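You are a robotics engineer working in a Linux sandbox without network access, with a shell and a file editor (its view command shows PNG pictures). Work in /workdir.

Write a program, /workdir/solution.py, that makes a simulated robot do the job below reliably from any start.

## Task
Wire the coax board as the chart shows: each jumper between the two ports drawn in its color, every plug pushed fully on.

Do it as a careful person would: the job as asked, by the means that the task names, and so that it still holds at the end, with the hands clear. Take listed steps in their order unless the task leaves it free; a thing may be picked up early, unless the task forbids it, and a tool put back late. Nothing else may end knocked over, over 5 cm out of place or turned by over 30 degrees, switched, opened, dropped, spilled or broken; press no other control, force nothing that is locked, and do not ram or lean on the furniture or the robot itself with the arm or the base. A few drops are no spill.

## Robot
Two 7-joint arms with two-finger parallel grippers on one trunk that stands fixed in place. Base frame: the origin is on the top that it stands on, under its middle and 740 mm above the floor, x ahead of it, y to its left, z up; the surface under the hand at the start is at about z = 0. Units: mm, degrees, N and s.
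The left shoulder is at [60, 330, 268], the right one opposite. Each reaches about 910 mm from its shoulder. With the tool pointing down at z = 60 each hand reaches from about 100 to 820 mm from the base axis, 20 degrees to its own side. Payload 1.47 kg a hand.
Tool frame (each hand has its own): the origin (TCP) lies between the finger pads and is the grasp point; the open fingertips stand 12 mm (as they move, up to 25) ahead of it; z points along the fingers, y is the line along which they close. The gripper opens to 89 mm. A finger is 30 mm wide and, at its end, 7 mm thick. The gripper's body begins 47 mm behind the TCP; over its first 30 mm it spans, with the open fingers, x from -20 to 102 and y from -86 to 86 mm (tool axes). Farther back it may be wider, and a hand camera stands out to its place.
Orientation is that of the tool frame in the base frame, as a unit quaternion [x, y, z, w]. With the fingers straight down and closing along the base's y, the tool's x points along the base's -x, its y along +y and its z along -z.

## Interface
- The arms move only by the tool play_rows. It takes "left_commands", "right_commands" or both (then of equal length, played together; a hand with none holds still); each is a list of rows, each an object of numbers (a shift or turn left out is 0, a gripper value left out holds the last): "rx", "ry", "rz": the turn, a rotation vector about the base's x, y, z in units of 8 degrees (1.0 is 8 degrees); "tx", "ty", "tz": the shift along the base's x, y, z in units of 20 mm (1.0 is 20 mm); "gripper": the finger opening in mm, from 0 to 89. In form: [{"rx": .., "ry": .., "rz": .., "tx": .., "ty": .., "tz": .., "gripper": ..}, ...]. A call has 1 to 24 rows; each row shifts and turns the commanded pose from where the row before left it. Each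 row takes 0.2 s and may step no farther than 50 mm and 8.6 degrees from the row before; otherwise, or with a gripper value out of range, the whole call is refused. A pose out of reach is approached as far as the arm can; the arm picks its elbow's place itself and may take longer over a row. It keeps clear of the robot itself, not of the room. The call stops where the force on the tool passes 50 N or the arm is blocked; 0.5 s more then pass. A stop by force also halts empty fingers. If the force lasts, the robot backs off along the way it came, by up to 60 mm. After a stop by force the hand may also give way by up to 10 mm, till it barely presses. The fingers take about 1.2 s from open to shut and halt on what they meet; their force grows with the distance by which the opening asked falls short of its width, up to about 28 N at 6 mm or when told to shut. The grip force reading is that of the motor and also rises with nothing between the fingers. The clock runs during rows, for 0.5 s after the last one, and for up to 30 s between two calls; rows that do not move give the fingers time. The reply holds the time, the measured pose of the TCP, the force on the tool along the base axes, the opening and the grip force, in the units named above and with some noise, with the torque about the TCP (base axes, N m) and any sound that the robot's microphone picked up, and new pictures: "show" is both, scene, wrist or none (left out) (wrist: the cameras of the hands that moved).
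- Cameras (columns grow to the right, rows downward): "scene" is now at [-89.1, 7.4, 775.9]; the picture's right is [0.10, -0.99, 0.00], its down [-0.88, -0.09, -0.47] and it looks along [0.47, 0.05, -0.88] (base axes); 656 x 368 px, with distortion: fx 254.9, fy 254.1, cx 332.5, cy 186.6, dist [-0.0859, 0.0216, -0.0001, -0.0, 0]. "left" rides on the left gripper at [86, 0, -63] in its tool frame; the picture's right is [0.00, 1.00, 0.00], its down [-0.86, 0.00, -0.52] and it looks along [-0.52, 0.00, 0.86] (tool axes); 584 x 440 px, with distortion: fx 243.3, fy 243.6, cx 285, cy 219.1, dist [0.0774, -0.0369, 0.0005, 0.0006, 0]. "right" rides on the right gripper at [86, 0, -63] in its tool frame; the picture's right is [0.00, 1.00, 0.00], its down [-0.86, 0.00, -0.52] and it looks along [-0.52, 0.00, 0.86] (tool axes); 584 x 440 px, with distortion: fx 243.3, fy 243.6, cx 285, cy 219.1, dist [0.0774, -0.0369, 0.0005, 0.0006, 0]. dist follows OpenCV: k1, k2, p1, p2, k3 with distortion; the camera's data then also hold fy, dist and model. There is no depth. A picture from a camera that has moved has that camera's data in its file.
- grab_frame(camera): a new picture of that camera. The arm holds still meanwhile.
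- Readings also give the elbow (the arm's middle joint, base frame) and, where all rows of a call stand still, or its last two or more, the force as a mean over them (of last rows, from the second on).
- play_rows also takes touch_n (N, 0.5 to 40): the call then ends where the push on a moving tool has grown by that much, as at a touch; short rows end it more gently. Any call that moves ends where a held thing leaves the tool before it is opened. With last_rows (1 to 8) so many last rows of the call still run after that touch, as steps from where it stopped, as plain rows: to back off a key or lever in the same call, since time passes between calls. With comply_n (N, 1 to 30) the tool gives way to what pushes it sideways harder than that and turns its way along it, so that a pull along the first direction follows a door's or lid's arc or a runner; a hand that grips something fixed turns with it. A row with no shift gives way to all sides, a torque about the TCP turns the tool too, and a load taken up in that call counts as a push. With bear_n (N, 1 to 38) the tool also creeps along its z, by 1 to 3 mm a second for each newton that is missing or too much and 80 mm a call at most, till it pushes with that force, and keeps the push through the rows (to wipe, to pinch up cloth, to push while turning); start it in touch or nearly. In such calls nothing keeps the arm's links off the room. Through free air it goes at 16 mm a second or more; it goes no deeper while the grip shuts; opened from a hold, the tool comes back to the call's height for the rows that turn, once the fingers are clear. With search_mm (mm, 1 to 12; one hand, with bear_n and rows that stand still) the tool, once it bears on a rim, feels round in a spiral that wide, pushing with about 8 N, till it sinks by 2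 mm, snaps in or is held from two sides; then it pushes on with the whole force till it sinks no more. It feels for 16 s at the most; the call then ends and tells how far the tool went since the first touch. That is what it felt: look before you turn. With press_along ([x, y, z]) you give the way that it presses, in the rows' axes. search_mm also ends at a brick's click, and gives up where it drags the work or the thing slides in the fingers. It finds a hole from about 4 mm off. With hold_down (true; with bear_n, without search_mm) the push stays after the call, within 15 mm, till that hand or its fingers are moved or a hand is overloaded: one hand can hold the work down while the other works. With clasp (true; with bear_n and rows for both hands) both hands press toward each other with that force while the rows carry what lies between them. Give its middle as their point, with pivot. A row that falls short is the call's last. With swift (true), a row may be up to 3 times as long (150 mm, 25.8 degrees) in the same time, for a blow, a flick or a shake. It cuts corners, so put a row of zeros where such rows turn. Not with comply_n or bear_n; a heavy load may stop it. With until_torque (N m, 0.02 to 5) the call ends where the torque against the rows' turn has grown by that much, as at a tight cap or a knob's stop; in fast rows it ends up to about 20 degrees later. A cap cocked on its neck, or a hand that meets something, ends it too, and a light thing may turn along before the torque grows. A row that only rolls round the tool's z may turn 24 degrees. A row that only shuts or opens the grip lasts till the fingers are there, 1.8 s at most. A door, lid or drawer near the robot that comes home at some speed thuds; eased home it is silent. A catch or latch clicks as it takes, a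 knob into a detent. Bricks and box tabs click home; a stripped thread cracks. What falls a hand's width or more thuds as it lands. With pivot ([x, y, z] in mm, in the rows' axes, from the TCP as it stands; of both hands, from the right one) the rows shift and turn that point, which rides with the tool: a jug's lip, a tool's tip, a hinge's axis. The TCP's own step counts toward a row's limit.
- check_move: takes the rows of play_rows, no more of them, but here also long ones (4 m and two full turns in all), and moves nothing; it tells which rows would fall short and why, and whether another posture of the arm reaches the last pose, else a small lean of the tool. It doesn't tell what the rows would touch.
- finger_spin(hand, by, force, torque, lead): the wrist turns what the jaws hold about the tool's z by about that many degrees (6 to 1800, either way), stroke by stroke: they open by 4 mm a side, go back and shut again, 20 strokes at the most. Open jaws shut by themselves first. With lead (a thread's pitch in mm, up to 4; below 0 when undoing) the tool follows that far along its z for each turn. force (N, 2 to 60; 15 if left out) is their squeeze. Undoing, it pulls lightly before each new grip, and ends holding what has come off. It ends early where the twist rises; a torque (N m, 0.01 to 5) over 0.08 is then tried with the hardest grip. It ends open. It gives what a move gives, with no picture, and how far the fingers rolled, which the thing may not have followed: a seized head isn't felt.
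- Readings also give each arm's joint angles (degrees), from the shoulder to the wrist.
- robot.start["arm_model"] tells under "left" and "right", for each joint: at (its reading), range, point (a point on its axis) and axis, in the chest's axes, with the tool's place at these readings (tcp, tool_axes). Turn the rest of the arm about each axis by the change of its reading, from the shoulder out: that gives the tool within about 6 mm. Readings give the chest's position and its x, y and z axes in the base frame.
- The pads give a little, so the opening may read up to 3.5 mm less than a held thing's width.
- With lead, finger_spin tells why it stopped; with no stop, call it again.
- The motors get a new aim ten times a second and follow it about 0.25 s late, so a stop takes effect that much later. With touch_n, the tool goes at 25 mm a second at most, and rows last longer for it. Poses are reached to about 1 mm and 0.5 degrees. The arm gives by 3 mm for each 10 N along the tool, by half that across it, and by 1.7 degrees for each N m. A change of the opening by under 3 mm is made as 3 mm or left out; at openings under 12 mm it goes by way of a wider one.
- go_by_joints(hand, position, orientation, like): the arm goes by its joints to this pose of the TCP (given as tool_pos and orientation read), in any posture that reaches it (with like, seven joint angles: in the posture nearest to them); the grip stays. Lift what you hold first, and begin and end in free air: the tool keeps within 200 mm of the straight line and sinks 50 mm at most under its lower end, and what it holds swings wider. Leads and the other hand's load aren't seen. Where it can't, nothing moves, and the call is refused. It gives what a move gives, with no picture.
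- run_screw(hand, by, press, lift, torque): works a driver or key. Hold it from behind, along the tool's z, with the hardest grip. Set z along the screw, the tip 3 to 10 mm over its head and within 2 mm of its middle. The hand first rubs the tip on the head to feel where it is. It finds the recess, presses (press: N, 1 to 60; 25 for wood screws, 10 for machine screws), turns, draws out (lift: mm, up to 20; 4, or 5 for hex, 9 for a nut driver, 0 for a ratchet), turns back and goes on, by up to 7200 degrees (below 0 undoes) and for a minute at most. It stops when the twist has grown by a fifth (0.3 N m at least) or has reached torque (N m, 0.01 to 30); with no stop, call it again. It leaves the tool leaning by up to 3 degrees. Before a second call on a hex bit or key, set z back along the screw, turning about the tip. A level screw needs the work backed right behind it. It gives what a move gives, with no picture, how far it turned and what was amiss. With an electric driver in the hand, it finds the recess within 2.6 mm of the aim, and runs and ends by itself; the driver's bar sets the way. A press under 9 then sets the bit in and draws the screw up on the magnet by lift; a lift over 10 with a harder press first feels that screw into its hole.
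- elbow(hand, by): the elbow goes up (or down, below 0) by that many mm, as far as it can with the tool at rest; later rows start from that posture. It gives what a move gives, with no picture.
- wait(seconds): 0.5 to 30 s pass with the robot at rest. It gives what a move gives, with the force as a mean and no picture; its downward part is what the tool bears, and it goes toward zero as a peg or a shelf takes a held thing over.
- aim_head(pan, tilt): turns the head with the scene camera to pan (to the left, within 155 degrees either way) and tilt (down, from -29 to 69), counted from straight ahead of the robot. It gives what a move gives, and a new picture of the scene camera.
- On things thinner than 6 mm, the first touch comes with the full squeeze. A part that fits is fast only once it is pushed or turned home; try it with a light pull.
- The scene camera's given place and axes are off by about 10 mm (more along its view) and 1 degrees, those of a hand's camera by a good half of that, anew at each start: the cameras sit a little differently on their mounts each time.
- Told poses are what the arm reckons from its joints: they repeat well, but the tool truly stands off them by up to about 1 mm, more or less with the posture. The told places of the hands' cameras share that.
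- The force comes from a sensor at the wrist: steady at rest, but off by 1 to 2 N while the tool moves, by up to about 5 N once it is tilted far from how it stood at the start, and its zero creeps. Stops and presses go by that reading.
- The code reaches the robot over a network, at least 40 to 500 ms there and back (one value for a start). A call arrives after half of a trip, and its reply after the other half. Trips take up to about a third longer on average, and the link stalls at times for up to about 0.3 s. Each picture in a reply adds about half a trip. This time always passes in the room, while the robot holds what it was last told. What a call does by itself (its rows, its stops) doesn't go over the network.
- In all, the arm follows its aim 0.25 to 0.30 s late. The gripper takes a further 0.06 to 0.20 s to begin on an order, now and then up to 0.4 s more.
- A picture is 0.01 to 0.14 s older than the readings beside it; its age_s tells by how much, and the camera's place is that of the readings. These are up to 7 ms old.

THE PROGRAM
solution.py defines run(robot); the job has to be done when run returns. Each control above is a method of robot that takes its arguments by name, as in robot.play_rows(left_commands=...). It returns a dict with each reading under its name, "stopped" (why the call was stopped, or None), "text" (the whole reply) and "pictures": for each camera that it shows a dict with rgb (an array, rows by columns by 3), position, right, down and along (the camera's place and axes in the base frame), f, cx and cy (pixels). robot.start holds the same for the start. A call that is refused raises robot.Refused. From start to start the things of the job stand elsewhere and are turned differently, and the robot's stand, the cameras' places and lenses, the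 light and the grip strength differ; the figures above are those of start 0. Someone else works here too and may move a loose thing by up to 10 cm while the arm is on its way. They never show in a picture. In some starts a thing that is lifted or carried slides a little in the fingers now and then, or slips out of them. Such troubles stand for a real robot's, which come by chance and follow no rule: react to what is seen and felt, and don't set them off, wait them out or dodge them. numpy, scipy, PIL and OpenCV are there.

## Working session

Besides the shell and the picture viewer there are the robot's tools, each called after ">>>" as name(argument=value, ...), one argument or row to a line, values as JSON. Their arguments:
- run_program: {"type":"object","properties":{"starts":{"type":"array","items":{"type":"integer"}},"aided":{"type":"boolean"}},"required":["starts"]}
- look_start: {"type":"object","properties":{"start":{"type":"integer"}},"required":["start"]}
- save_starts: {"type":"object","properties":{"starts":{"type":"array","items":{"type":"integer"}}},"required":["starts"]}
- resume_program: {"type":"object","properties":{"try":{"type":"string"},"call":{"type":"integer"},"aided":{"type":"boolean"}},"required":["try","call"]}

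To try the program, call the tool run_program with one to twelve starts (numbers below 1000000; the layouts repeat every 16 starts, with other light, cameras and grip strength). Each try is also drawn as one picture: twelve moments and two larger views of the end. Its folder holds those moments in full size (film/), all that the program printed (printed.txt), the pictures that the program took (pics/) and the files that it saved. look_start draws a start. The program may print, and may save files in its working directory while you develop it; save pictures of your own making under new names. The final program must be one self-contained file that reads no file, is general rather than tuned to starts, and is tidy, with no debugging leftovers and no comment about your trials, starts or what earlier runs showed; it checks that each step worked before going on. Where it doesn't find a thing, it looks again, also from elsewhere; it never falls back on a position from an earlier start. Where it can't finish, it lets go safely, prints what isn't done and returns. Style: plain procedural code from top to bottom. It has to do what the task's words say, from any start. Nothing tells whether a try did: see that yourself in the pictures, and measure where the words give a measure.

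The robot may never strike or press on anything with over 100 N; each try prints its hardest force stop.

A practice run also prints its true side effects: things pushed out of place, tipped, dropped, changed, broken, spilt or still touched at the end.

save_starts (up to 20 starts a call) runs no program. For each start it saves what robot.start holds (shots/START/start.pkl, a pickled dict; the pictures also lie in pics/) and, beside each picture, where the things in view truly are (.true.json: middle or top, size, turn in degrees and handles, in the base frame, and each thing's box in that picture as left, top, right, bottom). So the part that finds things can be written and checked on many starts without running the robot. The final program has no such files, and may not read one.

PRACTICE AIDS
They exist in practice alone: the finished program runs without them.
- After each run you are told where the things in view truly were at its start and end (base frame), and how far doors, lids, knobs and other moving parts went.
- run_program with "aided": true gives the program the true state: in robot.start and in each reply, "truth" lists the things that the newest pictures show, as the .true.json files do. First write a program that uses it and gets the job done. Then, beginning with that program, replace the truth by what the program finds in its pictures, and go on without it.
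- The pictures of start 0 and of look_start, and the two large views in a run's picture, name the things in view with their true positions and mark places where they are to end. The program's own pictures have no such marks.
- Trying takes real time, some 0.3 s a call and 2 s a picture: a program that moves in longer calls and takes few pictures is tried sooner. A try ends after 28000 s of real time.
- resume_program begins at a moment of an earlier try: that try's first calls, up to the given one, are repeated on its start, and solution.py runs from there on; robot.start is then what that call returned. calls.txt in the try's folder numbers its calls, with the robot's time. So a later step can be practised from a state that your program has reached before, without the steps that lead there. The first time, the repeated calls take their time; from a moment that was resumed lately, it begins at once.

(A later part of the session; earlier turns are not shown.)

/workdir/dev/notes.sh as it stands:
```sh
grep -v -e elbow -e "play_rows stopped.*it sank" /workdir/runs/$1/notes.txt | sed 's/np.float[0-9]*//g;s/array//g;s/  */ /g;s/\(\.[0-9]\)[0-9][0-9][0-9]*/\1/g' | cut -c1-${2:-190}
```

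```bash
cd /workdir; cat src/z_run.py; cat src/b_motion.py
```

```text
# ---------------------------------------------------------------- the job

def survey():
    """Finds the board, reads the chart, measures the ports with each hand's camera, and settles the order."""
    find_board()
    bot.wiring, picture = find_chart()
    for hand in ('right', 'left'):
        calibrate(hand)
        note('cal', bot.board, bot.fix[hand][:3], np.degrees(bot.fix[hand][3:]))
        park(hand)
    bot.chart = match_chart(view_of(picture, bot.fix['right']))[1]
    bot.wiring = {colour: bot.wiring[colour] for colour in best_order()}
    note('order', list(bot.wiring))


def attempt(name, step, tries):
    """Runs a step till it gets through, so many times at most. Tells whether it did."""
    for bot.attempt in range(tries):
        try:
            step()
            return True
        except (Trouble, bot.robot.Refused) as trouble:
            note('TROUBLE', name, trouble, [f.name for f in _tb.extract_tb(trouble.__traceback__)][1:])
            print(name + ':', trouble)
    return False


def wire_jumper(colour):
    """Wires one jumper. Where that fails a few times, it is laid down, to be taken afresh."""
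    def go_on():
        if is_wired(colour):
            return free_hands()
        spot = free_spot()
        regroup(colour, spot)
        wire(colour, spot)

    def give_up():
        if not is_wired(colour):
            spot = free_spot()
            regroup(colour, spot)
            lay_down(spot)
        free_hands()

    for _ in range(2):
        if attempt(colour + ' jumper', go_on, 4):
            return
        if not attempt('laying the ' + colour + ' jumper down', give_up, 3):
            bot.held = dict.fromkeys(HANDS)


def run(robot):
    bot.robot, bot.now, bot.head = robot, robot.start, robot.start['pictures']['scene']['position']
    bot.arms = {hand: build_arm(robot.start, hand) for hand in HANDS}
    bot.fix, bot.white = {hand: np.zeros(6) for hand in HANDS}, {hand: np.zeros(2) for hand in HANDS}
    bot.board, bot.boards, bot.chart, bot.wiring = None, {}, None, {}
    bot.held, bot.plugged, bot.popped = dict.fromkeys(HANDS), {}, False
    bot.loose, bot.side, bot.missed, bot.random = [], {}, [], np.random.default_rng(0)
    if not attempt('looking round', survey, 3):
        print('Not done: no jumper is wired.')
        return
    failures = dict.fromkeys(bot.wiring, 0)
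    for _ in range(12):
        due = [colour for colour in bot.wiring if not is_wired(colour) and failures[colour] < 2]
        if not due:
            break
        colour = min(due, key=failures.get)
        wire_jumper(colour)
        failures[colour] += not is_wired(colour)
        if bot.popped or len(due) == 1:
            attempt('checking the plugs', check_plugs, 2)
    attempt('clearing the hands', free_hands, 3)
    missing = [colour for colour in bot.wiring if not is_wired(colour)]
    print('Not done: ' + ', '.join(missing) if missing else 'All jumpers are wired as the chart shows.')
# ---------------------------------------------------------------- the arms and what they may hit

def build_arm(start, hand):
    """The joints of an arm, and balls that cover its links."""
    model = start['arm_model'][hand]
    chest, origin = np.array(start['chest axes']).T, np.array(start['chest position'])
    w = unit(np.array(model['axis']) @ chest.T)
    p = np.array(model['point']) @ chest.T + origin
    cross = np.array([np.cross(np.eye(3), axis) for axis in w])
    upper, fore = unit(p[2] - p[1]), w[4] * np.sign(w[4] @ (p[3] - p[4]))
    aside = w * np.sign(w[0, 2])
    links = [
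        [(*p[0, :2], z, r) for z, r in ((0, 66), (55, 57), (105, 57), (155, 57), (210, 58), (265, 60))],
        [(*(p[1] + upper * d + aside[1] * s), r) for d, s, r in ((0, 78, 63), (70, 78, 63), (135, 55, 63), (190, 0, 58))],
        [(*(p[2] - upper * 25), 56), (*p[3], 58)],
        [(*(p[3] - aside[3] * 70), 56), (*(p[4] + fore * 280 - aside[3] * 45), 60), (*(p[4] + fore * 215), 55)],
        [(*(p[4] + fore * d + aside[5] * s), r) for d, s, r in ((150, 0, 54), (80, -25, 58), (0, -55, 52))],
        [(*(p[4] + aside[5] * 10), 52)]]
    limits = np.radians(model['range'])
    limits[5, 0] = 0  # the wrist is never to be bent the other way
    return SimpleNamespace(
        at=np.radians(model['at']), limits=limits, points=p, axes=w, cross=cross,
        cross2=cross @ cross, links=[np.array(balls) for balls in links], tcp=chest @ model['tcp'] + origin,
        frame=Rotation.from_matrix(chest @ np.array(model['tool_axes']).T).as_matrix())


def hand_balls(width):
    """Balls over the hand in its tool frame; the first eight are its fingers."""
    tip, y = 25.5 - 13.5 * (width / 89) ** 2, width / 2
    half = [(-11, y + 4, tip - 5, 5), (11, y + 4, tip - 5, 5), (-8, y + 7, tip - 21, 9), (8, y + 7, tip - 21, 9),
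            (0, y + 13, -22, 17), (0, y + 22, -45, 18), (5, 16, -68, 31), (3, 16, -100, 35), (92, 10, -81, 21)]
    middle = [(0, 0, -135, 43), (0, 0, -175, 43), (0, 0, -212, 45), (0, 0, -250, 49), (-40, 0, -100, 28),
              (62, 0, -106, 14)]
    return np.array([(x, s * y, z, r) for x, y, z, r in half for s in (-1, 1)] + middle, float)


def forward(arm, q):
    """For many postures at once: the tool's place and axes, the joints' points and axes, the links' frames."""
    frame, shift = np.broadcast_to(np.eye(3), (len(q), 3, 3)), np.zeros((len(q), 3))
    points, axes, links = [], [], []
    for j, angle in enumerate((q - arm.at).T[..., None, None]):
        points.append(frame @ arm.points[j] + shift)
        axes.append(frame @ arm.axes[j])
        frame = frame @ (np.eye(3) + np.sin(angle) * arm.cross[j] + (1 - np.cos(angle)) * arm.cross2[j])
        shift = points[j] - frame @ arm.points[j]
        links.append((frame, shift))
    return frame @ arm.tcp + shift, frame @ arm.frame, np.stack(points, 1), np.stack(axes, 1), links


def body_balls(hand, q, width):
    """Centres and radii of the balls of a hand and then of its arm, for many postures."""
    arm, own = bot.arms[hand], hand_balls(width)
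    tcp, frame, _, _, links = forward(arm, q)
    parts = [(own, (frame, tcp)), *zip(arm.links, links)]
    centres = [balls[:, :3] @ axes.transpose(0, 2, 1) + shift[:, None] for balls, (axes, shift) in parts]
    return np.concatenate(centres, 1), np.concatenate([balls[:, 3] for balls, _ in parts])


def axes_of(poses):
    poses = np.asarray(poses, float)
    turns = Rotation.from_euler('ZYX', poses[..., 3:].reshape(-1, 3), degrees=True).as_matrix()
    return turns.reshape(*poses.shape[:-1], 3, 3) * [1, -1, -1]


def pose_from(place, axes):
    return np.r_[place, Rotation.from_matrix(axes * [1, -1, -1]).as_euler('ZYX', degrees=True)]


def pose_of(hand):
    return pose_from(bot.now[hand + '_tool_pos'], Rotation.from_quat(bot.now[hand + '_orientation']).as_matrix())


def joints_of(hand):
    return np.radians(bot.now[hand + '_joint angles'])


def pose_with(point, place, angles):
    """The pose with these angles that puts a point of the tool frame at a place."""
    return np.r_[place - axes_of([0, 0, 0, *angles]) @ point, angles]


def shifted(pose, by):
    return np.r_[pose[:3] + by, pose[3:]]


def backed(pose, by):
    return shifted(pose, -by * axes_of(pose)[:, 2])


def follow(hand, paths):
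    """The postures that the arm takes along each path, and how far it misses the path."""
    arm = bot.arms[hand]
    q, postures, miss = np.tile(joints_of(hand), (len(paths), 1)), [], np.zeros(len(paths))
    for poses, wanted in zip(paths.swapaxes(0, 1), axes_of(paths).swapaxes(0, 1)):
        for _ in range(3):
            tcp, frame, points, axes, _ = forward(arm, q)
            turn = np.cross(frame, wanted, axis=1).sum(2) / 2
            error = np.c_[(poses[:, :3] - tcp) / 300, turn]
            jacobian = np.concatenate([np.cross(axes, tcp[:, None] - points) / 300, axes], 2)
            normal = jacobian.transpose(0, 2, 1) @ jacobian + 2e-3 * np.eye(6)
            q = q + np.clip((jacobian @ np.linalg.solve(normal, error[..., None]))[..., 0], -.4, .4)
        miss = np.maximum(miss, 300 * length(error))
        postures.append(q)
    return np.stack(postures, 1), miss


def room():
    """What stands on the table: boxes as (middle, axes, half sizes), and balls."""
    head = np.array(bot.head)
    balls = [(0, 0, 25, 55), (0, 0, 80, 52), (52, 0, 92, 33), (-45, 0, 92, 38), (*head, 90)]
    balls += [(*(head * [k, k, 1] * [1, 1, k] + [15, 0, 0]), 42) for k in np.arange(.17, .95, .07)]
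    boxes = []
    if bot.board is not None:
        axes = about_z(bot.board[2])
        boxes += [(on_board([0, 0, 0]), axes, (125, 200, 14)), (on_board([600, 0, 0]), axes, (200, 2000, 2000))]
        boxes += [(on_board([(x0 + x1) / 2, (y0 + y1) / 2, 0]), axes, ((x1 - x0) / 2, (y1 - y0) / 2, DEVICE_TOP))
                  for x0, x1, y0, y1, _ in DEVICES]
        balls += [(*top[:2], 43, 7) for top in on_board(PORTS)]
        balls += [(*top[:2], z, 9) for top in on_board(PORTS[list(bot.plugged)]) for z in (55, 68, 82)]
    if bot.chart is not None:
        foot, axes = chart_frame(bot.chart)
        boxes.append((foot + axes @ [0, 150, -70], axes, (215, 162, 75)))
    elif bot.board is not None:
        boxes.append((on_board([400, 0, 0]), about_z(bot.board[2]), (240, 500, 275)))
    else:
        boxes.append((np.array([750, 150, 0]), np.eye(3), (600, 700, 275)))
    return boxes, np.array(balls + bot.loose, float)


def ball_gaps(centres, radii, others, other_radii):
    """For each ball, the gap to the nearest of the others."""
    a, b = centres.astype(np.float32), others.astype(np.float32)
    square = (a * a).sum(-1)[..., None] + (b * b).sum(-1)[..., None, :] - 2 * a @ b.swapaxes(-1, -2)
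    return (np.sqrt(square.clip(0)) - other_radii.astype(np.float32)).min(-1) - radii


def room_gaps(centres, radii):
    boxes, balls = room()
    gaps = ball_gaps(centres, radii, balls[:, :3], balls[:, 3])
    for middle, axes, half in boxes:
        beyond = np.abs((centres - middle) @ axes) - half
        gaps = np.minimum(gaps, length(beyond.clip(0)) + beyond.max(-1).clip(None, 0) - radii)
    return gaps


def body_gaps(hand, q, width, alone=False):
    """The free room round each ball of a hand and its arm, for many postures; alone leaves the other arm out."""
    centres, radii = body_balls(hand, q, width)
    count, other = len(hand_balls(width)), OTHER[hand]
    gaps = room_gaps(centres, radii)
    gaps[:, 8:] = np.minimum(gaps[:, 8:], centres[:, 8:, 2] - radii[8:])
    if not alone:
        others = body_balls(other, joints_of(other)[None], bot.now[other + '_width'])
        gaps = np.minimum(gaps, ball_gaps(centres, radii, *others) - 6)
    trunk, far = slice(count, count + 10), np.r_[:count, -3:0]
    gaps[:, far] = np.minimum(gaps[:, far], ball_gaps(centres[:, far], radii[far], centres[:, trunk], radii[trunk]))
    gaps[:, count:count + 6] = 99
    return gaps


def crowding(gaps, at_start):
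    """The cost of the gaps along each way; it is endless where something would be hit."""
    cost = np.exp(-gaps.min(1).clip(0) / 12).sum(1) + .3 * np.exp(-gaps.clip(0) / 25).sum(2).mean(1)
    return np.where((gaps < np.minimum(at_start - 4, 0)).any((1, 2)), np.inf, cost)


def snagging(paths, width):
    """The cost of going through the arches of the wired jumpers, most of all sideways or with the camera, which hooks."""
    wired = [on_board(PORTS[ports]) for ports in bot.wiring.values() if set(ports) <= set(bot.plugged)]
    if not wired:
        return 0
    arches, balls = np.array([a + k * (b - a) + 35 * UP for a, b in wired for k in (.15, .5, .85)]), hand_balls(width)[:18]
    centres = paths[..., None, :3] + balls[:, :3] @ axes_of(paths).swapaxes(-1, -2)
    depth = (-ball_gaps(centres, balls[:, 3], arches, np.array(85))).clip(0, 50)
    sweeping = (depth[:, 1:] * length(np.diff(centres[..., :2], axis=1))).max(2).sum(1)
    return sweeping / 400 + .03 * depth.max((1, 2)) + .15 * depth[..., -2:].max((1, 2))


def spread(corners, counts):
    """Poses along the straight stretches between corners, so many on each."""
    stretches = [corners[..., k, None, :] + np.linspace(0, 1, n + 1)[1:, None] * np.diff(corners, axis=-2)[..., k, None, :]
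                 for k, n in enumerate(counts)]
    return np.concatenate(stretches, -2)


def steps_in(corners, mm, degrees):
    """How many steps of at most that size each stretch needs."""
    change = np.diff(corners, axis=-2)
    return np.maximum(length(change[..., :3]) / mm, length(change[..., 3:]) / degrees)


def candidates(hand, options, free, scale, either_way):
    """A hand's options with their free poses varied by so much, and if allowed with the wrist wound either way."""
    index = bot.random.integers(len(options), size=200) if scale else np.arange(len(options))
    costs, poses = (np.array(part, float)[index] for part in zip(*options))
    poses[:, list(free)] += scale * bot.random.uniform((-70, -70, -10, -35, -15, -8), (70, 70, 40, 35, 15, 8), (len(index), len(free), 6))
    now = pose_of(hand)
    poses = np.concatenate([np.tile(now, (len(poses), 1, 1)), poses], 1)
    poses[..., 3] = np.unwrap(poses[..., 3], period=360)
    first = (np.abs(poses[..., 3] - now[3]) > 15).argmax(1) * either_way
    turn = poses[np.arange(len(poses)), first, 3] - now[3]
    other_way = poses.copy()
    other_way[..., 3] -= 360 * np.sign(turn)[:, None] * (np.arange(poses.shape[1]) >= first[:, None])
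    poses, source = np.concatenate([poses, other_way[first > 0]]), np.r_[:len(poses), np.flatnonzero(first > 0)]
    costs = costs[source] + 4 * min(bot.attempt, 3) * bot.random.random(len(source))
    return cheapest(SimpleNamespace(index=index[source], corners=poses, cost=np.where(ends_in_range(hand, poses), costs, np.inf)))


def cheapest(ways, count=None):
    """The ways that can be gone, the cheapest first."""
    order = np.argsort(ways.cost)[:np.isfinite(ways.cost).sum()][:count]
    if not len(order):
        raise Trouble('there is no clear way for the arm')
    return SimpleNamespace(**{name: values[order] for name, values in vars(ways).items()})


def ends_in_range(hand, corners):
    """Leaves out ways that would plainly wind the last joint past its stop."""
    arm = bot.arms[hand]
    offset = spread(corners, [4] * (corners.shape[1] - 1))[..., :2] - arm.points[0, :2]
    swing = np.degrees(np.unwrap(np.arctan2(offset[..., 1], offset[..., 0])))[:, 3::4]
    swing -= bearing(corners[0, 0, :2] - arm.points[0, :2])
    sense = np.sign(arm.axes[6] @ arm.frame[:, 2])
    last = bot.now[hand + '_joint angles'][6] + sense * (swing - (corners[:, 1:, 3] - corners[:, :1, 3]))
    return (np.abs(last) < 235).all(1)


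def weigh(hand, ways, counts, width, hanging, alone):
    """Keeps the ways that one arm can follow without hitting anything, the easiest and roomiest first."""
    limits, begin = bot.arms[hand].limits, joints_of(hand)
    ways.paths = spread(ways.corners, counts)
    ways.q, miss = follow(hand, ways.paths)
    spare = np.degrees(np.minimum(ways.q - limits[:, 0], limits[:, 1] - ways.q))
    needed = np.minimum(12, np.degrees(np.minimum(begin - limits[:, 0], limits[:, 1] - begin)) - 3)
    ways.cost += np.where((miss > 4) | (spare < needed).any((1, 2)), np.inf, 0)
    ways.cost += 3 * np.exp(-spare.min(1).clip(0) / 15).sum(1) + .06 * np.abs(np.diff(ways.q, axis=1)).sum((1, 2))
    ways.cost += .15 * (ways.q[:, -1, [2, 4]] ** 2).sum(1) + 4 * (np.abs(ways.q[..., 2]).max(1) / 1.5) ** 4
    ways = cheapest(ways, 150)
    gaps = body_gaps(hand, ways.q.reshape(-1, 7), width, alone).reshape(*ways.q.shape[:2], -1)
    ways.cost += crowding(gaps, body_gaps(hand, begin[None], width, alone)) + snagging(ways.paths, width)
    if hanging:
        ends = np.r_[0, counts.cumsum()]
        cable = ways.paths[:, ends[hanging[0]]:ends[hanging[1]], None, :3] - np.outer([90, 160, 230, 300], UP)
        other, radii = body_balls(OTHER[hand], joints_of(OTHER[hand])[None], 89)
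        free = np.minimum(room_gaps(cable, 0), ball_gaps(cable, 0, other[0], radii))
        ways.cost += 6 * np.exp(-free.min((1, 2)).clip(0) / 40)
    return cheapest(ways, 60)


def pair_up(left, right, width):
    """The cost and the numbers of the best two ways on which hands that are joined by a jumper
    neither meet, nor stretch it, nor lead it round a camera."""
    def gaps(q_left, q_right):
        return ball_gaps(*body_balls('left', q_left.reshape(-1, 7), width), *body_balls('right', q_right.reshape(-1, 7), width)) - 6

    across = right.paths[:, :, :3] - left.paths[:, None, :, :3]
    apart = length(across)
    facing = np.maximum((across[..., :2] * toward(left.paths[:, None, :, 3])[..., :2]).sum(-1),
                        -(across[..., :2] * toward(right.paths[..., 3])[..., :2]).sum(-1))
    tether = np.maximum(TETHER, 10 + np.maximum(apart[..., -1], length(pose_of('left')[:3] - pose_of('right')[:3])))
    cost = left.cost[:, None] + right.cost
    if all(held is None or held.ready for held in bot.held.values()):
        cost += .15 * (facing.max(2) - 30).clip(0)
    cost[(apart.max(2) > tether) | (apart.min(2) < 40)] = np.inf
    pairs = cheapest(SimpleNamespace(cost=cost.ravel(), index=np.argwhere(cost == cost)), 1200).index
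    for i, j in (pairs[k:k + 60].T for k in range(0, len(pairs), 60)):
        between = gaps(left.q[i], right.q[j]).reshape(len(i), apart.shape[2], -1)
        total = cost[i, j] + 2 * crowding(between, gaps(joints_of('left'), joints_of('right')))
        if np.isfinite(total.min()):
            return total.min(), {'left': i[total.argmin()], 'right': j[total.argmin()]}
    raise Trouble('the hands are in each other\'s way')


def open_ways(options, width, hanging=None, free=(), scale=0, either_way=False):
    """For each hand, the ways that its own arm can go, all in step."""
    ways = {hand: candidates(hand, options[hand], free, scale, either_way) for hand in options}
    counts = np.ceil(np.max([steps_in(w.corners, 45, 15).max(0) for w in ways.values()], 0) + .01).astype(int)
    return {hand: weigh(hand, ways[hand], counts, width or bot.now[hand + '_width'], hanging, len(ways) > 1) for hand in ways}


def plan(options, width=None, hanging=None, free=(), either_way=False):
    """Picks for one hand, or for both, the best of its options, each a cost and a list of poses.

    Where none works, the poses with the free numbers are varied. hanging is the stretch of poses in which
    a cable dangles. Returns, by hand, the option's number, and its poses from the present one on.
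    """
    for scale in (0, .5, 1, 1, 1.5, 2, 2) if free else (0,):
        try:
            ways = open_ways(options, width, hanging, free, scale, either_way)
            best = pair_up(ways['left'], ways['right'], width or 15)[1] if len(ways) > 1 else dict.fromkeys(ways, 0)
            return {hand: ways[hand].index[k] for hand, k in best.items()}, {hand: ways[hand].corners[k] for hand, k in best.items()}
        except Trouble as trouble:
            reason = str(trouble)
    raise Trouble(reason)


def play(rows, **settings):
    bot.now = bot.robot.play_rows(**{hand + '_commands': r for hand, r in rows.items()}, **settings)
    bot.popped |= heard('pop')
    return bot.now


def heard(sound):
    return sound in str(bot.now.get('heard'))


def rows_through(hand, poses, start=None):
    poses = np.vstack([pose_of(hand) if start is None else start, poses])
    axes = axes_of(poses)
    turns = Rotation.from_matrix(axes[1:] @ axes[:-1].transpose(0, 2, 1)).as_rotvec(degrees=True)
    values = np.c_[np.diff(poses[:, :3], axis=0) / 20, turns / 8]
    return [dict(zip(('tx', 'ty', 'tz', 'rx', 'ry', 'rz'), row)) for row in values.tolist()]


def travel(corners, speed=45, width=None, **settings):
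    """Leads the hands along their poses, in eased stages, and checks that they get there."""
    effort = np.r_[0, np.max([steps_in(c, speed, 7.5) for c in corners.values()], 0).cumsum()]
    effort += np.arange(len(effort)) * 1e-6
    stages = np.linspace(0, effort[-1], int(effort[-1] / 15) + 2)
    for begin, end in zip(stages, stages[1:]):
        count = int((end - begin) * np.pi / 2) + 1 + (end - begin < 14)
        marks = begin + (end - begin) * (1 - np.cos(np.linspace(0, np.pi, count + 1)[1:])) / 2
        rows, goals = {}, {}
        for hand, c in corners.items():
            poses = np.column_stack([np.interp(np.r_[begin, marks], effort, column) for column in c.T])
            behind = pose_of(hand) - poses[0]
            behind[3:] = wrap(behind[3:])
            poses += np.linspace(1, 0, len(poses))[:, None] * behind
            rows[hand], goals[hand] = rows_through(hand, poses[1:]), poses[-1]
            if width and begin == 0:
                rows[hand][0]['gripper'] = width
        if play(rows, **settings)['stopped']:
            raise Trouble('the arm was stopped: ' + str(bot.now['stopped']))
        for hand, goal in goals.items():
            off = pose_of(hand) - goal
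            if length(off[:3]) > 12 or length(wrap(off[3:])) > 5:
                raise Trouble('the ' + hand + ' hand fell short')


def move(hand, *poses, speed=25, width=None):
    """A short straight move whose way is known to be clear."""
    corners = np.vstack([pose_of(hand), *poses])
    corners[:, 3] = np.unwrap(corners[:, 3], period=360)
    travel({hand: corners}, speed, width)


def round_base(hand, places, height, radius):
    """Three places at one height that lead from over one place round the arm's base to over another."""
    base = bot.arms[hand].points[0] * [1, 1, 0]
    first, last = (place[:3] * [1, 1, 0] - base for place in places)
    return [base + unit(way) * np.clip(length(way), radius, 800 - .75 * height) + height * UP for way in (first, (first + last) / 2, last)]


def ways_to(hand, pose):
    """Four corners each of a direct way to a pose and of two that rise and swing out first."""
    now = pose_of(hand)
    ways = [[now, now, now, pose]]
    for height, radius in ((max(now[2], pose[2]) + 40, 0), (max(now[2], pose[2], 400), 330)):
        first, middle, last = round_base(hand, (now, pose), height, radius)
        ways.append([np.r_[first, now[3], now[4] * (radius == 0), 0], np.r_[middle, now[3], 0, 0],
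                     np.r_[last, pose[3], pose[4] * (radius == 0), 0], pose])
    return ways


def raise_elbow(hand):
    """Takes out the sideways swing that the elbow gathers on its ways, if the hand is in free air."""
    arm, now, q = bot.arms[hand], pose_of(hand), joints_of(hand)
    if abs(q[2]) < .3 or now[2] < 200:
        return

    def errors(joints):
        tcp, frame = forward(arm, joints[None])[:2]
        return np.r_[(tcp[0] - now[:3]) / 300, (frame[0] - axes_of(now)).ravel(), joints[2] / 10]

    guess = np.r_[wrap(np.degrees(q[0] + q[2])) * np.pi / 180, q[1] * np.cos(q[2]), 0, q[3], 0, q[5:]]
    low, high = arm.limits[:, 0] + .15, arm.limits[:, 1] - .15
    upright = least_squares(errors, guess.clip(low + .01, high - .01), bounds=(low, high), max_nfev=30).x
    gaps = body_gaps(hand, np.linspace(q, upright, 12), bot.now[hand + '_width'])
    if (gaps >= np.minimum(gaps[0] - 4, 6)).all():
        try:
            bot.now = bot.robot.go_by_joints(hand=hand, position=list(bot.now[hand + '_tool_pos']), like=np.degrees(upright).tolist(),
                                             orientation=list(bot.now[hand + '_orientation']))
            note('elbow', hand, np.degrees(q).round(), np.degrees(upright - joints_of(hand)).round())
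        except bot.robot.Refused:
            bot.now = bot.robot.elbow(hand=hand, by=200)


def reach(hand, options, width=None):
    """Takes a hand to the first pose of the best option, whose number it returns; the other poses are only checked."""
    raise_elbow(hand)
    ways = [(cost, way + poses[1:]) for cost, poses in options for way in ways_to(hand, poses[0])]
    index, corners = plan({hand: ways}, width, free=(0, 1, 2), either_way=True)
    travel({hand: corners[hand][:5]}, width=width)
    return index[hand] // 3


def grip(hand, width):
    return play({hand: [{'gripper': width}]})[hand + '_width']
```

```bash
cd /workdir; for r in runs/025_*; do n=$(basename $r); echo "== $n"; sh dev/notes.sh $n 230 | grep -E "^[0-9. ]*(home|push|TROUBLE)|home|push |TROUBLE" | cut -c1-210; done | head -230
```

```text
== 025_start112
[77 207s] push left 5 [307.96 162.33 42.3 ] [62.26 37.65 -3.29] 14.9 snap [0.3, 0.4, 0.3]
[80 218s] push right 5 [369.77 43.92 40.9 ] [-78.55 39.53 1.88] 14.0 None [0.6, 0.1, 1.0]
[82 221s] home right True 41:3/8 40:4/11
[140 383s] push left 5 [403.8 77.58 41.14] [79.93 38.99 1.95] 14.3 snap [0.3, 0.2, 0.1]
[143 394s] push right 5 [244.77 99.6 44.28] [-79.35 39.92 1.28] 14.3 None [0.1, 0.4, 1.1]
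[147 399s] home right True 44:3/8 44:6/15 44:4/19 41:3/17
[210 575s] push left 5 [400.61 256.16 44.53] [78.09 38.98 -2.5 ] 14.0 None [0.7, -0.1, 0.8]
[213 579s] home left True 44:4/10 44:4/17 42:2/15
[217 599s] push right 5 [338.31 193.59 43.92] [-20.38 36.78 0.39] 14.3 None [4.7, 1.4, 5.8]
[222 606s] home right True 44:4/12 44:4/16 44:5/21 43:3/19 39:2/21
[283 783s] push left 5 [464.32 318.69 46.32] [80.55 37.82 0.71] 14.0 None [-2.5, -5.1, 11.3]
[286 787s] home left True 46:6/18 46:5/21 42:2/18
[290 799s] push right 5 [544.53 219.15 43.28] [-93.8 39.89 0.69] 14.3 None [0.2, -0.1, 0.1]
[296 806s] home right True 43:2/5 43:5/9 43:5/11 43:5/14 41:3/15 40:1/15
[355 960s] push left 5 [275.73 130.19 46.05] [49.53 36.9 1.01] 14.9 None [1.5, 0.2, 1.2]
[359 966s] home left True 46:4/10 45:3/14 45:5/22 41:2/18
[363 976s] push right 5 [469.18 143.36 45.48] [-94.97 36.88 -0.55] 14.0 None [0.1, -1.0, -0.1]
[369 983s] home right True 46:3/6 45:4/10 45:5/14 45:3/16 44:5/20 40:1/18
== 025_start81
[82 243s] push left 5 [251.29 311.82 40.6 ] [64.29 38.24 -0.1 ] 14.8 snap [-0.2, -1.1, 0.6]
[85 262s] push right 5 [251.8 226.25 42. ] [-48.79 36.98 0.53] 14.8 None [-0.8, 3.0, 5.1]
[88 266s] home right True 42:3/12 41:3/14 39:1/14
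[148 430s] push left 5 [252.08 403.21 45.28] [80.71 36.77 0.84] 14.0 None [-0.1, -0.9, 0.9]
[151 434s] home left True 45:3/11 44:3/18 41:1/15
[155 444s] push right 5 [379.31 390.68 43.88] [-63.31 38.14 1.64] 14.4 None [-0.8, 0.2, -0.1]
[160 451s] home right True 44:2/4 44:5/8 44:1/10 43:4/13 41:3/12
[218 623s] push left 5 [379.93 143.37 43.62] [46.78 37.03 -1.05] 14.8 None [3.3, -3.4, 5.3]
[220 626s] home left True 42:1/12 40:1/14
[224 639s] push right 5 [251.63 181.57 43.86] [-64.59 40.79 0.56] 14.8 None [-0.5, -0.7, -1.1]
[228 644s] home right True 44:3/7 44:5/13 44:4/17 41:3/17
[290 827s] push left 5 [379.75 283.27 42.81] [32.71 37.6 -0.54] 14.0 None [1.3, -4.5, 6.9]
[292 829s] home left True 42:2/13 40:1/16
[296 844s] push right 5 [252.01 137.62 44.22] [-63.54 39.11 1.97] 14.0 None [-1.0, -0.3, -1.0]
[301 851s] home right True 44:3/7 44:5/14 44:4/19 43:6/24 39:1/20
[362 1030s] push left 5 [380.13 189.71 43.8 ] [33.43 36.12 0.9 ] 14.0 None [5.5, 10.0, 5.4]
[364 1033s] home left True 44:7/14 41:4/14
[368 1046s] push right 5 [251.81 93.3 44.01] [-64.04 40.22 1.26] 14.8 None [-0.6, 0.4, -0.7]
[372 1051s] home right True 44:3/8 44:6/15 43:5/20 40:1/16
== 025_start82
[80 240s] push left 5 [252.31 313.34 44.13] [66.25 36.94 1.03] 14.3 None [2.0, 1.6, 1.3]
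[82 243s] home left True 44:3/11 41:2/13
[86 255s] push right 5 [251.6 225.63 43.65] [-49.83 37.12 -0.94] 13.9 None [-0.5, -0.3, 0.8]
[90 261s] home right True 44:3/7 44:5/11 43:4/15 40:3/13
[150 435s] push left 5 [252.21 402.48 42.75] [78.98 37.46 -1.69] 14.9 None [2.0, 1.8, 1.4]
[152 438s] home left True 43:2/11 40:2/13
[156 452s] push right 5 [373.8 397.87 35.21] [-63.07 39.91 1.8 ] 13.6 None [0.2, -0.5, 0.8]
[159 469s] push right 9 [382.01 385.31 44.15] [-64.52 34.79 0.2 ] 13.6 None [0.1, -0.8, 0.3]
[172 489s] home right False 44:1/4 44:5/8 44:4/10 44:4/13 44:4/16 43:2/16 43:5/20 43:5/23 43:6/26 42:5/28 42:4/30 42:4/33 42:1/0
[173 489s] TROUBLE orange jumper the plug does not go on LINE ['go_on', 'wire', 'push_on']
[198 567s] push left 5 [252.43 402.5 44.09] [95.82 37.81 0.96] 14.9 None [1.6, 1.6, 1.7]
[201 572s] home left True 44:3/11 42:2/12 40:2/18
[205 582s] push right 5 [379.56 390.08 43.88] [-63.14 38.22 1.37] 14.9 None [0.5, -0.6, 0.3]
[212 592s] home right True 44:2/4 44:5/8 44:1/9 44:4/13 43:3/14 43:3/16 39:2/16
[287 837s] push left 5 [380.1 143. 44.06] [52.36 37.34 0.44] 13.9 None [-2.7, 6.2, 14.8]
[289 840s] home left True 44:7/21 40:2/17
[293 855s] push right 5 [251.25 182.14 39.63] [-65.46 41.49 -0.66] 14.3 snap [0.2, 0.0, 0.2]
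[350 1022s] push left 5 [379.7 283.57 44.15] [34.36 37.61 -0.86] 14.3 None [1.6, 0.0, 0.8]
[353 1027s] home left True 44:3/9 42:3/12 40:2/14
[357 1039s] push right 5 [252.07 136.34 44.51] [-64.35 37.12 -0.36] 14.9 None [0.5, -0.5, 0.3]
[362 1046s] home right True 45:3/7 44:5/12 44:5/17 44:3/19 39:2/17
[421 1235s] push left 5 [379.31 189.26 43.47] [33.56 37.84 -1.82] 14.9 None [5.3, -15.2, 6.8]
[423 1238s] home left True 44:7/17 40:4/16
[427 1250s] push right 5 [251.96 92.84 44.46] [-64.58 36.69 -0.44] 13.9 None [-0.3, -0.7, 0.4]
[431 1256s] home right True 44:4/8 44:5/14 43:4/18 40:2/16
== 025_start83
[77 227s] push left 5 [252.69 313.67 44.94] [63.21 38.79 -2.28] 14.0 None [-0.2, 0.2, 1.8]
[80 231s] home left True 45:3/12 42:2/13 41:3/18
[84 243s] push right 5 [251.71 225.59 44.83] [-50.25 36.74 -0.77] 14.0 None [0.1, -1.0, 1.8]
[89 250s] home right True 45:3/6 45:4/11 44:4/15 44:5/18 40:2/16
[151 436s] push left 5 [252.36 402.61 45.15] [80.96 38.18 1.17] 13.7 None [-0.6, 0.7, 1.7]
[154 440s] home left True 45:3/11 44:4/19 41:1/16
[158 452s] push right 5 [379.65 389.22 44.49] [-63.44 38.84 1.32] 14.8 None [0.4, 0.0, 1.1]
[165 462s] home right True 45:2/5 45:5/8 45:5/11 44:2/12 44:3/15 44:5/18 40:2/16
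[223 641s] push left 5 [380.39 143.07 40.83] [49.84 37.06 -0.94] 13.7 snap [0.3, 0.7, 1.3]
[226 660s] push right 5 [252.08 180.55 39.96] [-64.69 38.36 -0.11] 14.0 snap [0.0, -0.2, 2.2]
[288 862s] push left 5 [380.41 283.76 44.02] [32.36 37.36 -0.34] 14.4 None [2.6, -1.6, 7.9]
[290 866s] home left True 44:2/16 41:1/17
[294 887s] push right 5 [251.88 136.82 43.31] [-64.06 37.9 0.27] 14.8 None [-0.5, -2.8, 15.2]
[295 888s] home right True 40:1/13
[378 1143s] push left 5 [379.76 189.47 43.64] [34.43 37.27 -0.56] 14.8 None [2.4, -2.7, 8.8]
[380 1146s] home left True 44:2/18 41:0/16
[384 1159s] push right 5 [251.38 93.42 43.99] [-63.82 40.74 1.46] 14.0 None [1.6, 0.1, 1.9]
[388 1165s] home right True 44:3/8 44:6/15 43:5/20 40:2/16
== 025_start84
[83 236s] push left 5 [252.06 312.75 45.48] [63.95 37.6 -1.2 ] 14.0 None [0.9, -0.3, 0.7]
[86 239s] home left True 45:2/11 44:4/19 41:3/16
[90 250s] push right 5 [252.02 226.34 44.17] [-49.95 37.21 -0.5 ] 14.4 None [-0.1, -0.1, 0.6]
[95 256s] home right True 44:3/6 44:3/11 44:5/15 41:3/14 39:3/16
[159 437s] push left 5 [252.19 402.24 44.35] [78.41 37.56 -2.58] 14.8 None [0.0, 0.2, 0.5]
[162 441s] home left True 45:3/12 44:3/20 40:2/16
[166 452s] push right 5 [380.34 390.01 45.02] [-63.4 38.51 1.09] 14.8 None [0.0, 1.0, 0.3]
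[172 460s] home right True 45:3/4 45:3/7 45:4/10 45:4/13 45:2/15 41:1/14
[236 640s] push left 5 [380.06 142.68 40.5 ] [48.6 38.05 -1.18] 14.8 snap [-0.4, -0.4, 0.0]
[239 650s] push right 5 [252.43 181.88 41.47] [-64.68 39.44 0.93] 14.8 None [-0.3, 0.1, 0.5]
[242 654s] home right True 41:3/7 41:4/12 39:3/13
[303 821s] push left 5 [380.37 283.77 41.65] [35.25 34.69 0.79] 14.0 None [0.1, -0.3, -0.1]
[304 822s] home left True 41:3/10
[308 835s] push right 5 [252.17 138.11 44.03] [-48.82 39.77 1.67] 14.8 None [0.3, 0.3, 1.0]
[312 840s] home right True 44:2/6 44:7/16 43:4/20 40:2/17
[371 1007s] push left 5 [379.7 189.32 43.59] [34.48 36.57 -0.64] 14.8 None [5.3, 3.4, 4.5]
[374 1011s] home left True 44:4/14 41:2/16 39:3/21
[378 1023s] push right 5 [252.29 94.16 41.97] [-63.98 40.19 1.72] 14.8 None [0.6, -0.1, 0.4]
[381 1027s] home right True 42:5/9 42:4/14 40:2/14
== 025_start86
[86 230s] push left 5 [252.55 313.5 45.37] [64.48 37.46 -1.52] 14.8 None [1.6, -0.8, 0.3]
[89 234s] home left True 45:3/12 44:3/19 41:3/16
[93 255s] push right 5 [250.37 227.1 41.03] [-48.58 38.02 -0. ] 14.0 snap [1.4, -1.8, -1.6]
[155 431s] push left 5 [252.21 403.55 43.83] [78.34 38.08 -0.94] 14.8 None [1.7, -0.3, 0.5]
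[158 435s] home left True 44:3/12 41:1/14 39:2/15
[162 448s] push right 5 [379.16 390.7 45.43] [-64.15 38.71 1.13] 14.8 None [1.5, -1.5, -1.9]
[171 459s] home right True 45:2/4 45:5/8 45:3/10 45:6/14 45:4/15 45:2/18 45:3/20 44:3/23 40:1/21
[228 617s] push left 5 [379.87 142.84 41.57] [52.38 36.86 3.42] 14.4 None [1.4, -2.4, 0.5]
[230 620s] home left True 41:3/7 41:4/14
[234 632s] push right 5 [251.49 181.46 44.54] [-64.37 40.3 0.36] 14.4 None [1.0, -2.0, -2.3]
[239 638s] home right True 44:3/7 44:4/12 44:5/18 44:6/22 40:2/18
[316 824s] TROUBLE blue jumper the hanging plug could not be taken ['go_on', 'wire', 'take_hanging']
[337 890s] push left 5 [380.19 283.73 41.32] [ 5.27 37.38 -0.15] 13.7 snap [1.1, -0.6, 0.1]
[340 902s] push right 5 [251.25 138.31 43.24] [-48.41 39.28 2.56] 14.0 None [1.5, -1.6, -2.3]
[343 905s] home right True 43:4/8 43:5/13 41:4/14
[402 1088s] push left 5 [380.91 190.25 43.17] [33.67 37.05 -0.88] 14.4 None [5.9, -7.2, 4.3]
[405 1091s] home left True 43:4/13 43:3/22 39:1/20
[409 1103s] push right 5 [251.52 94.18 43.45] [-63.64 39.48 1.58] 14.8 None [0.4, -1.0, -2.2]
[412 1107s] home right True 43:3/8 43:6/15 41:2/15
== 025_start87
[79 219s] push left 5 [252.52 312.4 43.56] [63.83 38.3 -2.38] 14.0 None [-0.8, -1.4, 1.8]
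[81 221s] home left True 43:3/12 41:2/13
[85 234s] push right 5 [252.43 226. 44.46] [-48.39 40.4 2.35] 14.3 None [0.2, 0.1, 1.1]
[91 241s] home right True 44:5/7 44:3/11 44:5/16 44:5/20 44:5/24 39:1/21
[154 417s] push left 5 [252.34 402.88 44.48] [79.25 37.37 -0.9 ] 14.9 None [0.0, -1.6, 1.6]
[157 420s] home left True 44:2/11 42:2/13 40:3/15
[161 430s] push right 5 [381.04 388.92 45.04] [-63.56 38.58 1.57] 14.9 None [0.4, -0.2, 0.9]
[169 440s] home right True 45:2/4 45:4/8 45:5/10 45:4/12 45:3/15 44:2/16 44:5/20 40:1/19
[228 615s] push left 5 [380.37 143.02 44.37] [63.07 36.55 -0.99] 14.3 None [7.0, 8.5, 6.5]
[231 619s] home left True 44:7/15 44:4/19 40:3/17
[235 637s] push right 5 [252.87 181.39 43.62] [-63.68 39.03 1.11] 14.0 None [0.2, -0.3, 0.9]
[239 642s] home right True 44:3/7 43:6/13 43:5/18 39:1/14
[303 818s] push left 5 [380.54 283.55 43.64] [-40.71 37.36 -0.96] 14.0 None [0.2, 0.1, -1.4]
[305 820s] home left True 44:3/9 41:3/10
[309 832s] push right 5 [252.92 137.3 40.82] [-64.75 37.69 0.43] 14.0 snap [0.5, -0.2, 0.6]
[367 994s] push left 5 [380.52 190.1 44.25] [50.88 37.18 1.19] 14.9 None [-1.5, -0.6, 1.4]
[371 999s] home left True 44:4/9 44:3/15 42:3/16 40:1/17
[375 1012s] push right 5 [253.24 92. 44.23] [-63.95 40.33 1.5 ] 14.3 None [0.3, -0.4, 0.9]
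[379 1017s] home right True 44:4/8 44:5/15 44:5/19 40:1/16
== 025_start88
[85 245s] push left 5 [252.3 313.59 44.84] [64.1 38.3 -1.41] 14.8 None [0.1, 0.0, -0.4]
[88 249s] home left True 45:3/11 43:3/16 41:3/16
[92 260s] push right 5 [252.55 225.41 44.21] [-48.46 37.86 1.44] 14.8 None [0.3, 1.7, 0.2]
[96 265s] home right True 44:2/6 44:5/12 43:4/15 40:2/13
[180 497s] push left 5 [381.12 144.81 44.99] [49.88 37.5 0.47] 14.5 None [-2.4, 5.6, 8.0]
[183 500s] home left True 45:5/15 44:4/21 41:3/20
[187 513s] push right 5 [252.46 181.14 44.71] [-64.19 40.29 1.31] 14.8 None [0.6, 1.3, -0.3]
[192 520s] home right True 45:3/7 45:5/13 45:5/18 44:4/21 40:2/19
[251 688s] push left 5 [379.9 190.71 41.01] [79.77 38.49 -0.74] 14.0 snap [-0.1, -0.2, -0.4]
[254 708s] push right 5 [252.42 93.67 42.86] [-48.99 37.1 0.42] 14.0 None [-0.7, -1.0, 10.1]
[255 709s] home right True 41:4/15
[313 861s] push left 5 [251.78 403.75 44.25] [80.51 37.45 1.33] 14.0 None [-1.1, 1.0, -0.1]
[316 864s] home left True 44:4/12 42:3/14 40:2/14
[320 877s] push right 5 [380.15 389.62 45.73] [-63.15 39.17 1.07] 14.5 None [-0.1, 1.1, -0.7]
[329 889s] home right True 46:2/4 46:4/7 46:4/10 46:4/12 46:3/14 45:5/18 45:3/19 45:4/22 40:1/20
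[390 1072s] push left 5 [381.17 284.25 42.3 ] [ 2.96 37.6 -0.2 ] 14.5 None [-0.1, -2.4, 9.5]
[391 1073s] home left True 40:1/13
[395 1086s] push right 5 [251.89 137.13 42.3 ] [-94.66 39.72 0.21] 14.0 None [0.8, 1.8, 0.0]
[398 1090s] home right True 42:5/7 42:4/12 40:4/13
== 025_start90
[88 260s] push left 5 [302.57 313.82 43.37] [64.37 36.52 1.12] 13.9 None [-0.8, 1.1, 0.2]
[90 262s] home left True 43:3/11 42:2/13
[94 273s] push right 5 [303.08 225.37 45.34] [-50.55 37.08 -1.03] 14.8 None [0.0, 0.0, 0.3]
[100 281s] home right True 45:3/6 46:4/11 45:4/15 45:4/18 44:5/22 40:1/17
[162 462s] push left 5 [302.75 404.09 45.3 ] [66.2 38.29 1.44] 14.5 None [-0.7, 0.3, 0.4]
[165 466s] home left True 45:3/12 44:3/19 41:2/16
[169 475s] push right 5 [431.28 388.98 45.01] [-79.05 38.56 1.08] 14.5 None [-0.2, 1.3, -0.2]
[176 484s] home right True 45:2/4 45:3/7 45:5/10 45:3/12 44:5/15 44:3/17 41:0/16
[238 670s] push left 5 [431.27 144.24 41.44] [62.77 37.13 -0.44] 14.5 snap [0.0, -0.1, 0.4]
[241 682s] push right 5 [302.79 181.47 43.78] [-65.08 40.71 0.72] 14.8 None [0.5, 0.7, -0.3]
[246 689s] home right True 44:3/7 44:5/13 44:4/17 43:6/22 39:1/17
[303 843s] push left 5 [430.82 191.1 44.45] [64.12 37.76 -1.18] 13.6 None [-0.5, -1.3, 0.3]
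[306 847s] home left True 44:3/8 43:3/12 40:2/12
[310 860s] push right 5 [302.52 93.2 43.49] [-63.25 39.35 2.49] 13.9 None [0.0, 1.1, -0.2]
[314 865s] home right True 44:5/8 44:4/12 44:5/18 41:3/16
[373 1030s] push left 5 [302.45 137.7 45.57] [78.7 37.76 -0.43] 13.6 None [-0.4, -1.1, 0.5]
[377 1036s] home left True 45:4/10 45:3/14 42:4/15 41:2/17
[381 1050s] push right 5 [434.6 279.92 43.86] [-48.84 38.66 -0.78] 13.9 None [0.0, 0.3, -0.3]
[393 1067s] home right False 44:3/4 44:4/9 44:4/12 44:4/15 44:5/19 43:4/21 43:4/23 43:3/26 41:4/28 41:5/33 41:6/36 41:4/38
[396 1070s] TROUBLE blue jumper the right hand fell short ['go_on', 'wire', 'push_on', 'move', 'travel']
[398 1077s] TROUBLE blue jumper the right hand fell short ['go_on', 'regroup', 'pull_off', 'move', 'travel']
[409 1115s] push left 5 [430.36 284.27 44.55] [32.51 37.4 -2.93] 13.6 None [-1.1, -1.1, 0.6]
[412 1119s] home left True 44:3/10 43:3/14 40:2/14
[416 1137s] push right 5 [303.68 131.44 43.2 ] [-80.46 36.57 -0.1 ] 13.6 None [-0.1, 2.0, 0.1]
[425 1149s] home right True 43:3/5 43:4/10 43:4/15 43:6/20 42:7/24 41:5/26 41:6/30 40:5/35 33:1/27
== 025_start93
[84 237s] push left 5 [302.4 312.94 44.34] [66.56 37.77 1.84] 14.3 None [-0.7, 0.1, 0.5]
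[87 240s] home left True 44:3/10 44:4/18 40:3/14
[91 253s] push right 5 [302.29 225.21 42.65] [-47.9 40.12 2.51] 14.3 None [-0.1, -0.5, -0.9]
[95 258s] home right True 43:3/6 43:6/12 42:5/14 40:3/14
[159 443s] push left 5 [302.16 403.33 43.21] [62.89 36.97 -2.21] 14.8 None [0.2, 0.2, 0.4]
[161 445s] home left True 43:2/11 40:1/12
[165 456s] push right 5 [430.01 390.17 42.73] [-78.14 39.15 2.33] 14.8 None [-0.5, -1.2, -1.0]
[169 460s] home right True 43:1/4 43:5/8 42:3/10 40:3/11
[227 627s] push left 5 [429.94 142.85 42.43] [49.04 37.52 0.07] 14.3 None [-0.5, -0.7, 10.4]
[228 628s] home left True 41:2/14
[232 640s] push right 5 [302.21 181.03 44.4 ] [-62.96 39.69 2.24] 14.0 None [-0.7, -0.7, -1.0]
[237 646s] home right True 45:3/7 45:5/13 45:4/16 44:5/21 40:2/18
[298 817s] push left 5 [430.16 284.2 46.01] [32.94 37.29 -0.18] 13.5 None [1.1, 1.5, 8.9]
[301 820s] home left True 46:2/17 45:3/23 41:1/19
[305 833s] push right 5 [302.4 137.1 41.31] [-47.77 39.42 2.19] 14.3 None [-0.2, -0.5, -1.1]
[307 836s] home right True 41:3/8 40:5/12
[368 1018s] push left 5 [429.96 190.14 44.69] [34.18 37.31 -0.26] 14.3 None [0.9, -0.6, 9.0]
[371 1022s] home left True 44:2/17 43:4/23 40:1/20
[375 1034s] push right 5 [301.78 93.63 44.83] [-62.7 38. 1.38] 14.3 None [-0.2, -1.0, -1.0]
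[379 1039s] home right True 45:3/7 45:5/14 44:4/18 41:3/17
== 025_start94
[77 235s] push left 5 [252.36 313.62 44.57] [64.12 37.76 -1.18] 13.7 None [1.6, -1.2, 0.3]
[80 239s] home left True 44:2/11 42:4/15 40:3/16
[84 251s] push right 5 [252.65 225.06 43.72] [-48.78 38.31 1.13] 14.4 None [0.7, 0.2, 0.4]
[88 257s] home right True 44:3/6 44:5/12 41:4/13 39:1/13
[152 450s] push left 5 [251.93 403.23 45. ] [79.48 37.63 -0.93] 14.1 None [2.3, -1.2, 1.3]
[155 454s] home left True 45:2/12 44:5/19 40:3/16
[159 468s] push right 5 [380.12 389.66 45. ] [-62.21 41.28 3.72] 14.8 None [0.4, 0.3, 0.2]
[167 479s] home right True 45:3/4 45:3/7 45:6/10 45:5/13 45:3/15 45:3/17 44:3/20 40:2/19
[236 684s] push left 5 [380.44 143.46 40.89] [62.78 38.33 -2.58] 14.1 snap [1.1, -1.6, 1.5]
[239 700s] push right 5 [252.43 181.4 41.1 ] [-64.8 37.31 1.37] 14.1 snap [0.5, 0.4, -0.2]
[300 888s] push left 5 [380.2 284.2 40.84] [34.01 37.87 -1.29] 14.4 snap [1.6, -1.9, 1.5]
[303 903s] push right 5 [252.64 137.11 44.77] [-64.61 39.87 0.26] 14.4 None [1.2, 0.0, 0.1]
[308 910s] home right True 45:5/8 45:4/13 44:6/19 43:5/23 40:1/19
[374 1095s] push left 5 [379.99 189.61 44.77] [51.05 38.04 1.67] 13.7 None [0.8, -1.5, 1.9]
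[377 1099s] home left True 45:4/9 43:3/12 41:2/12
[381 1112s] push right 5 [252.18 94.08 44.71] [-65.04 36.6 -0.53] 13.7 None [1.1, -0.3, 0.1]
[385 1118s] home right True 45:4/8 45:4/14 44:4/18 40:3/16
== 025_start96
```

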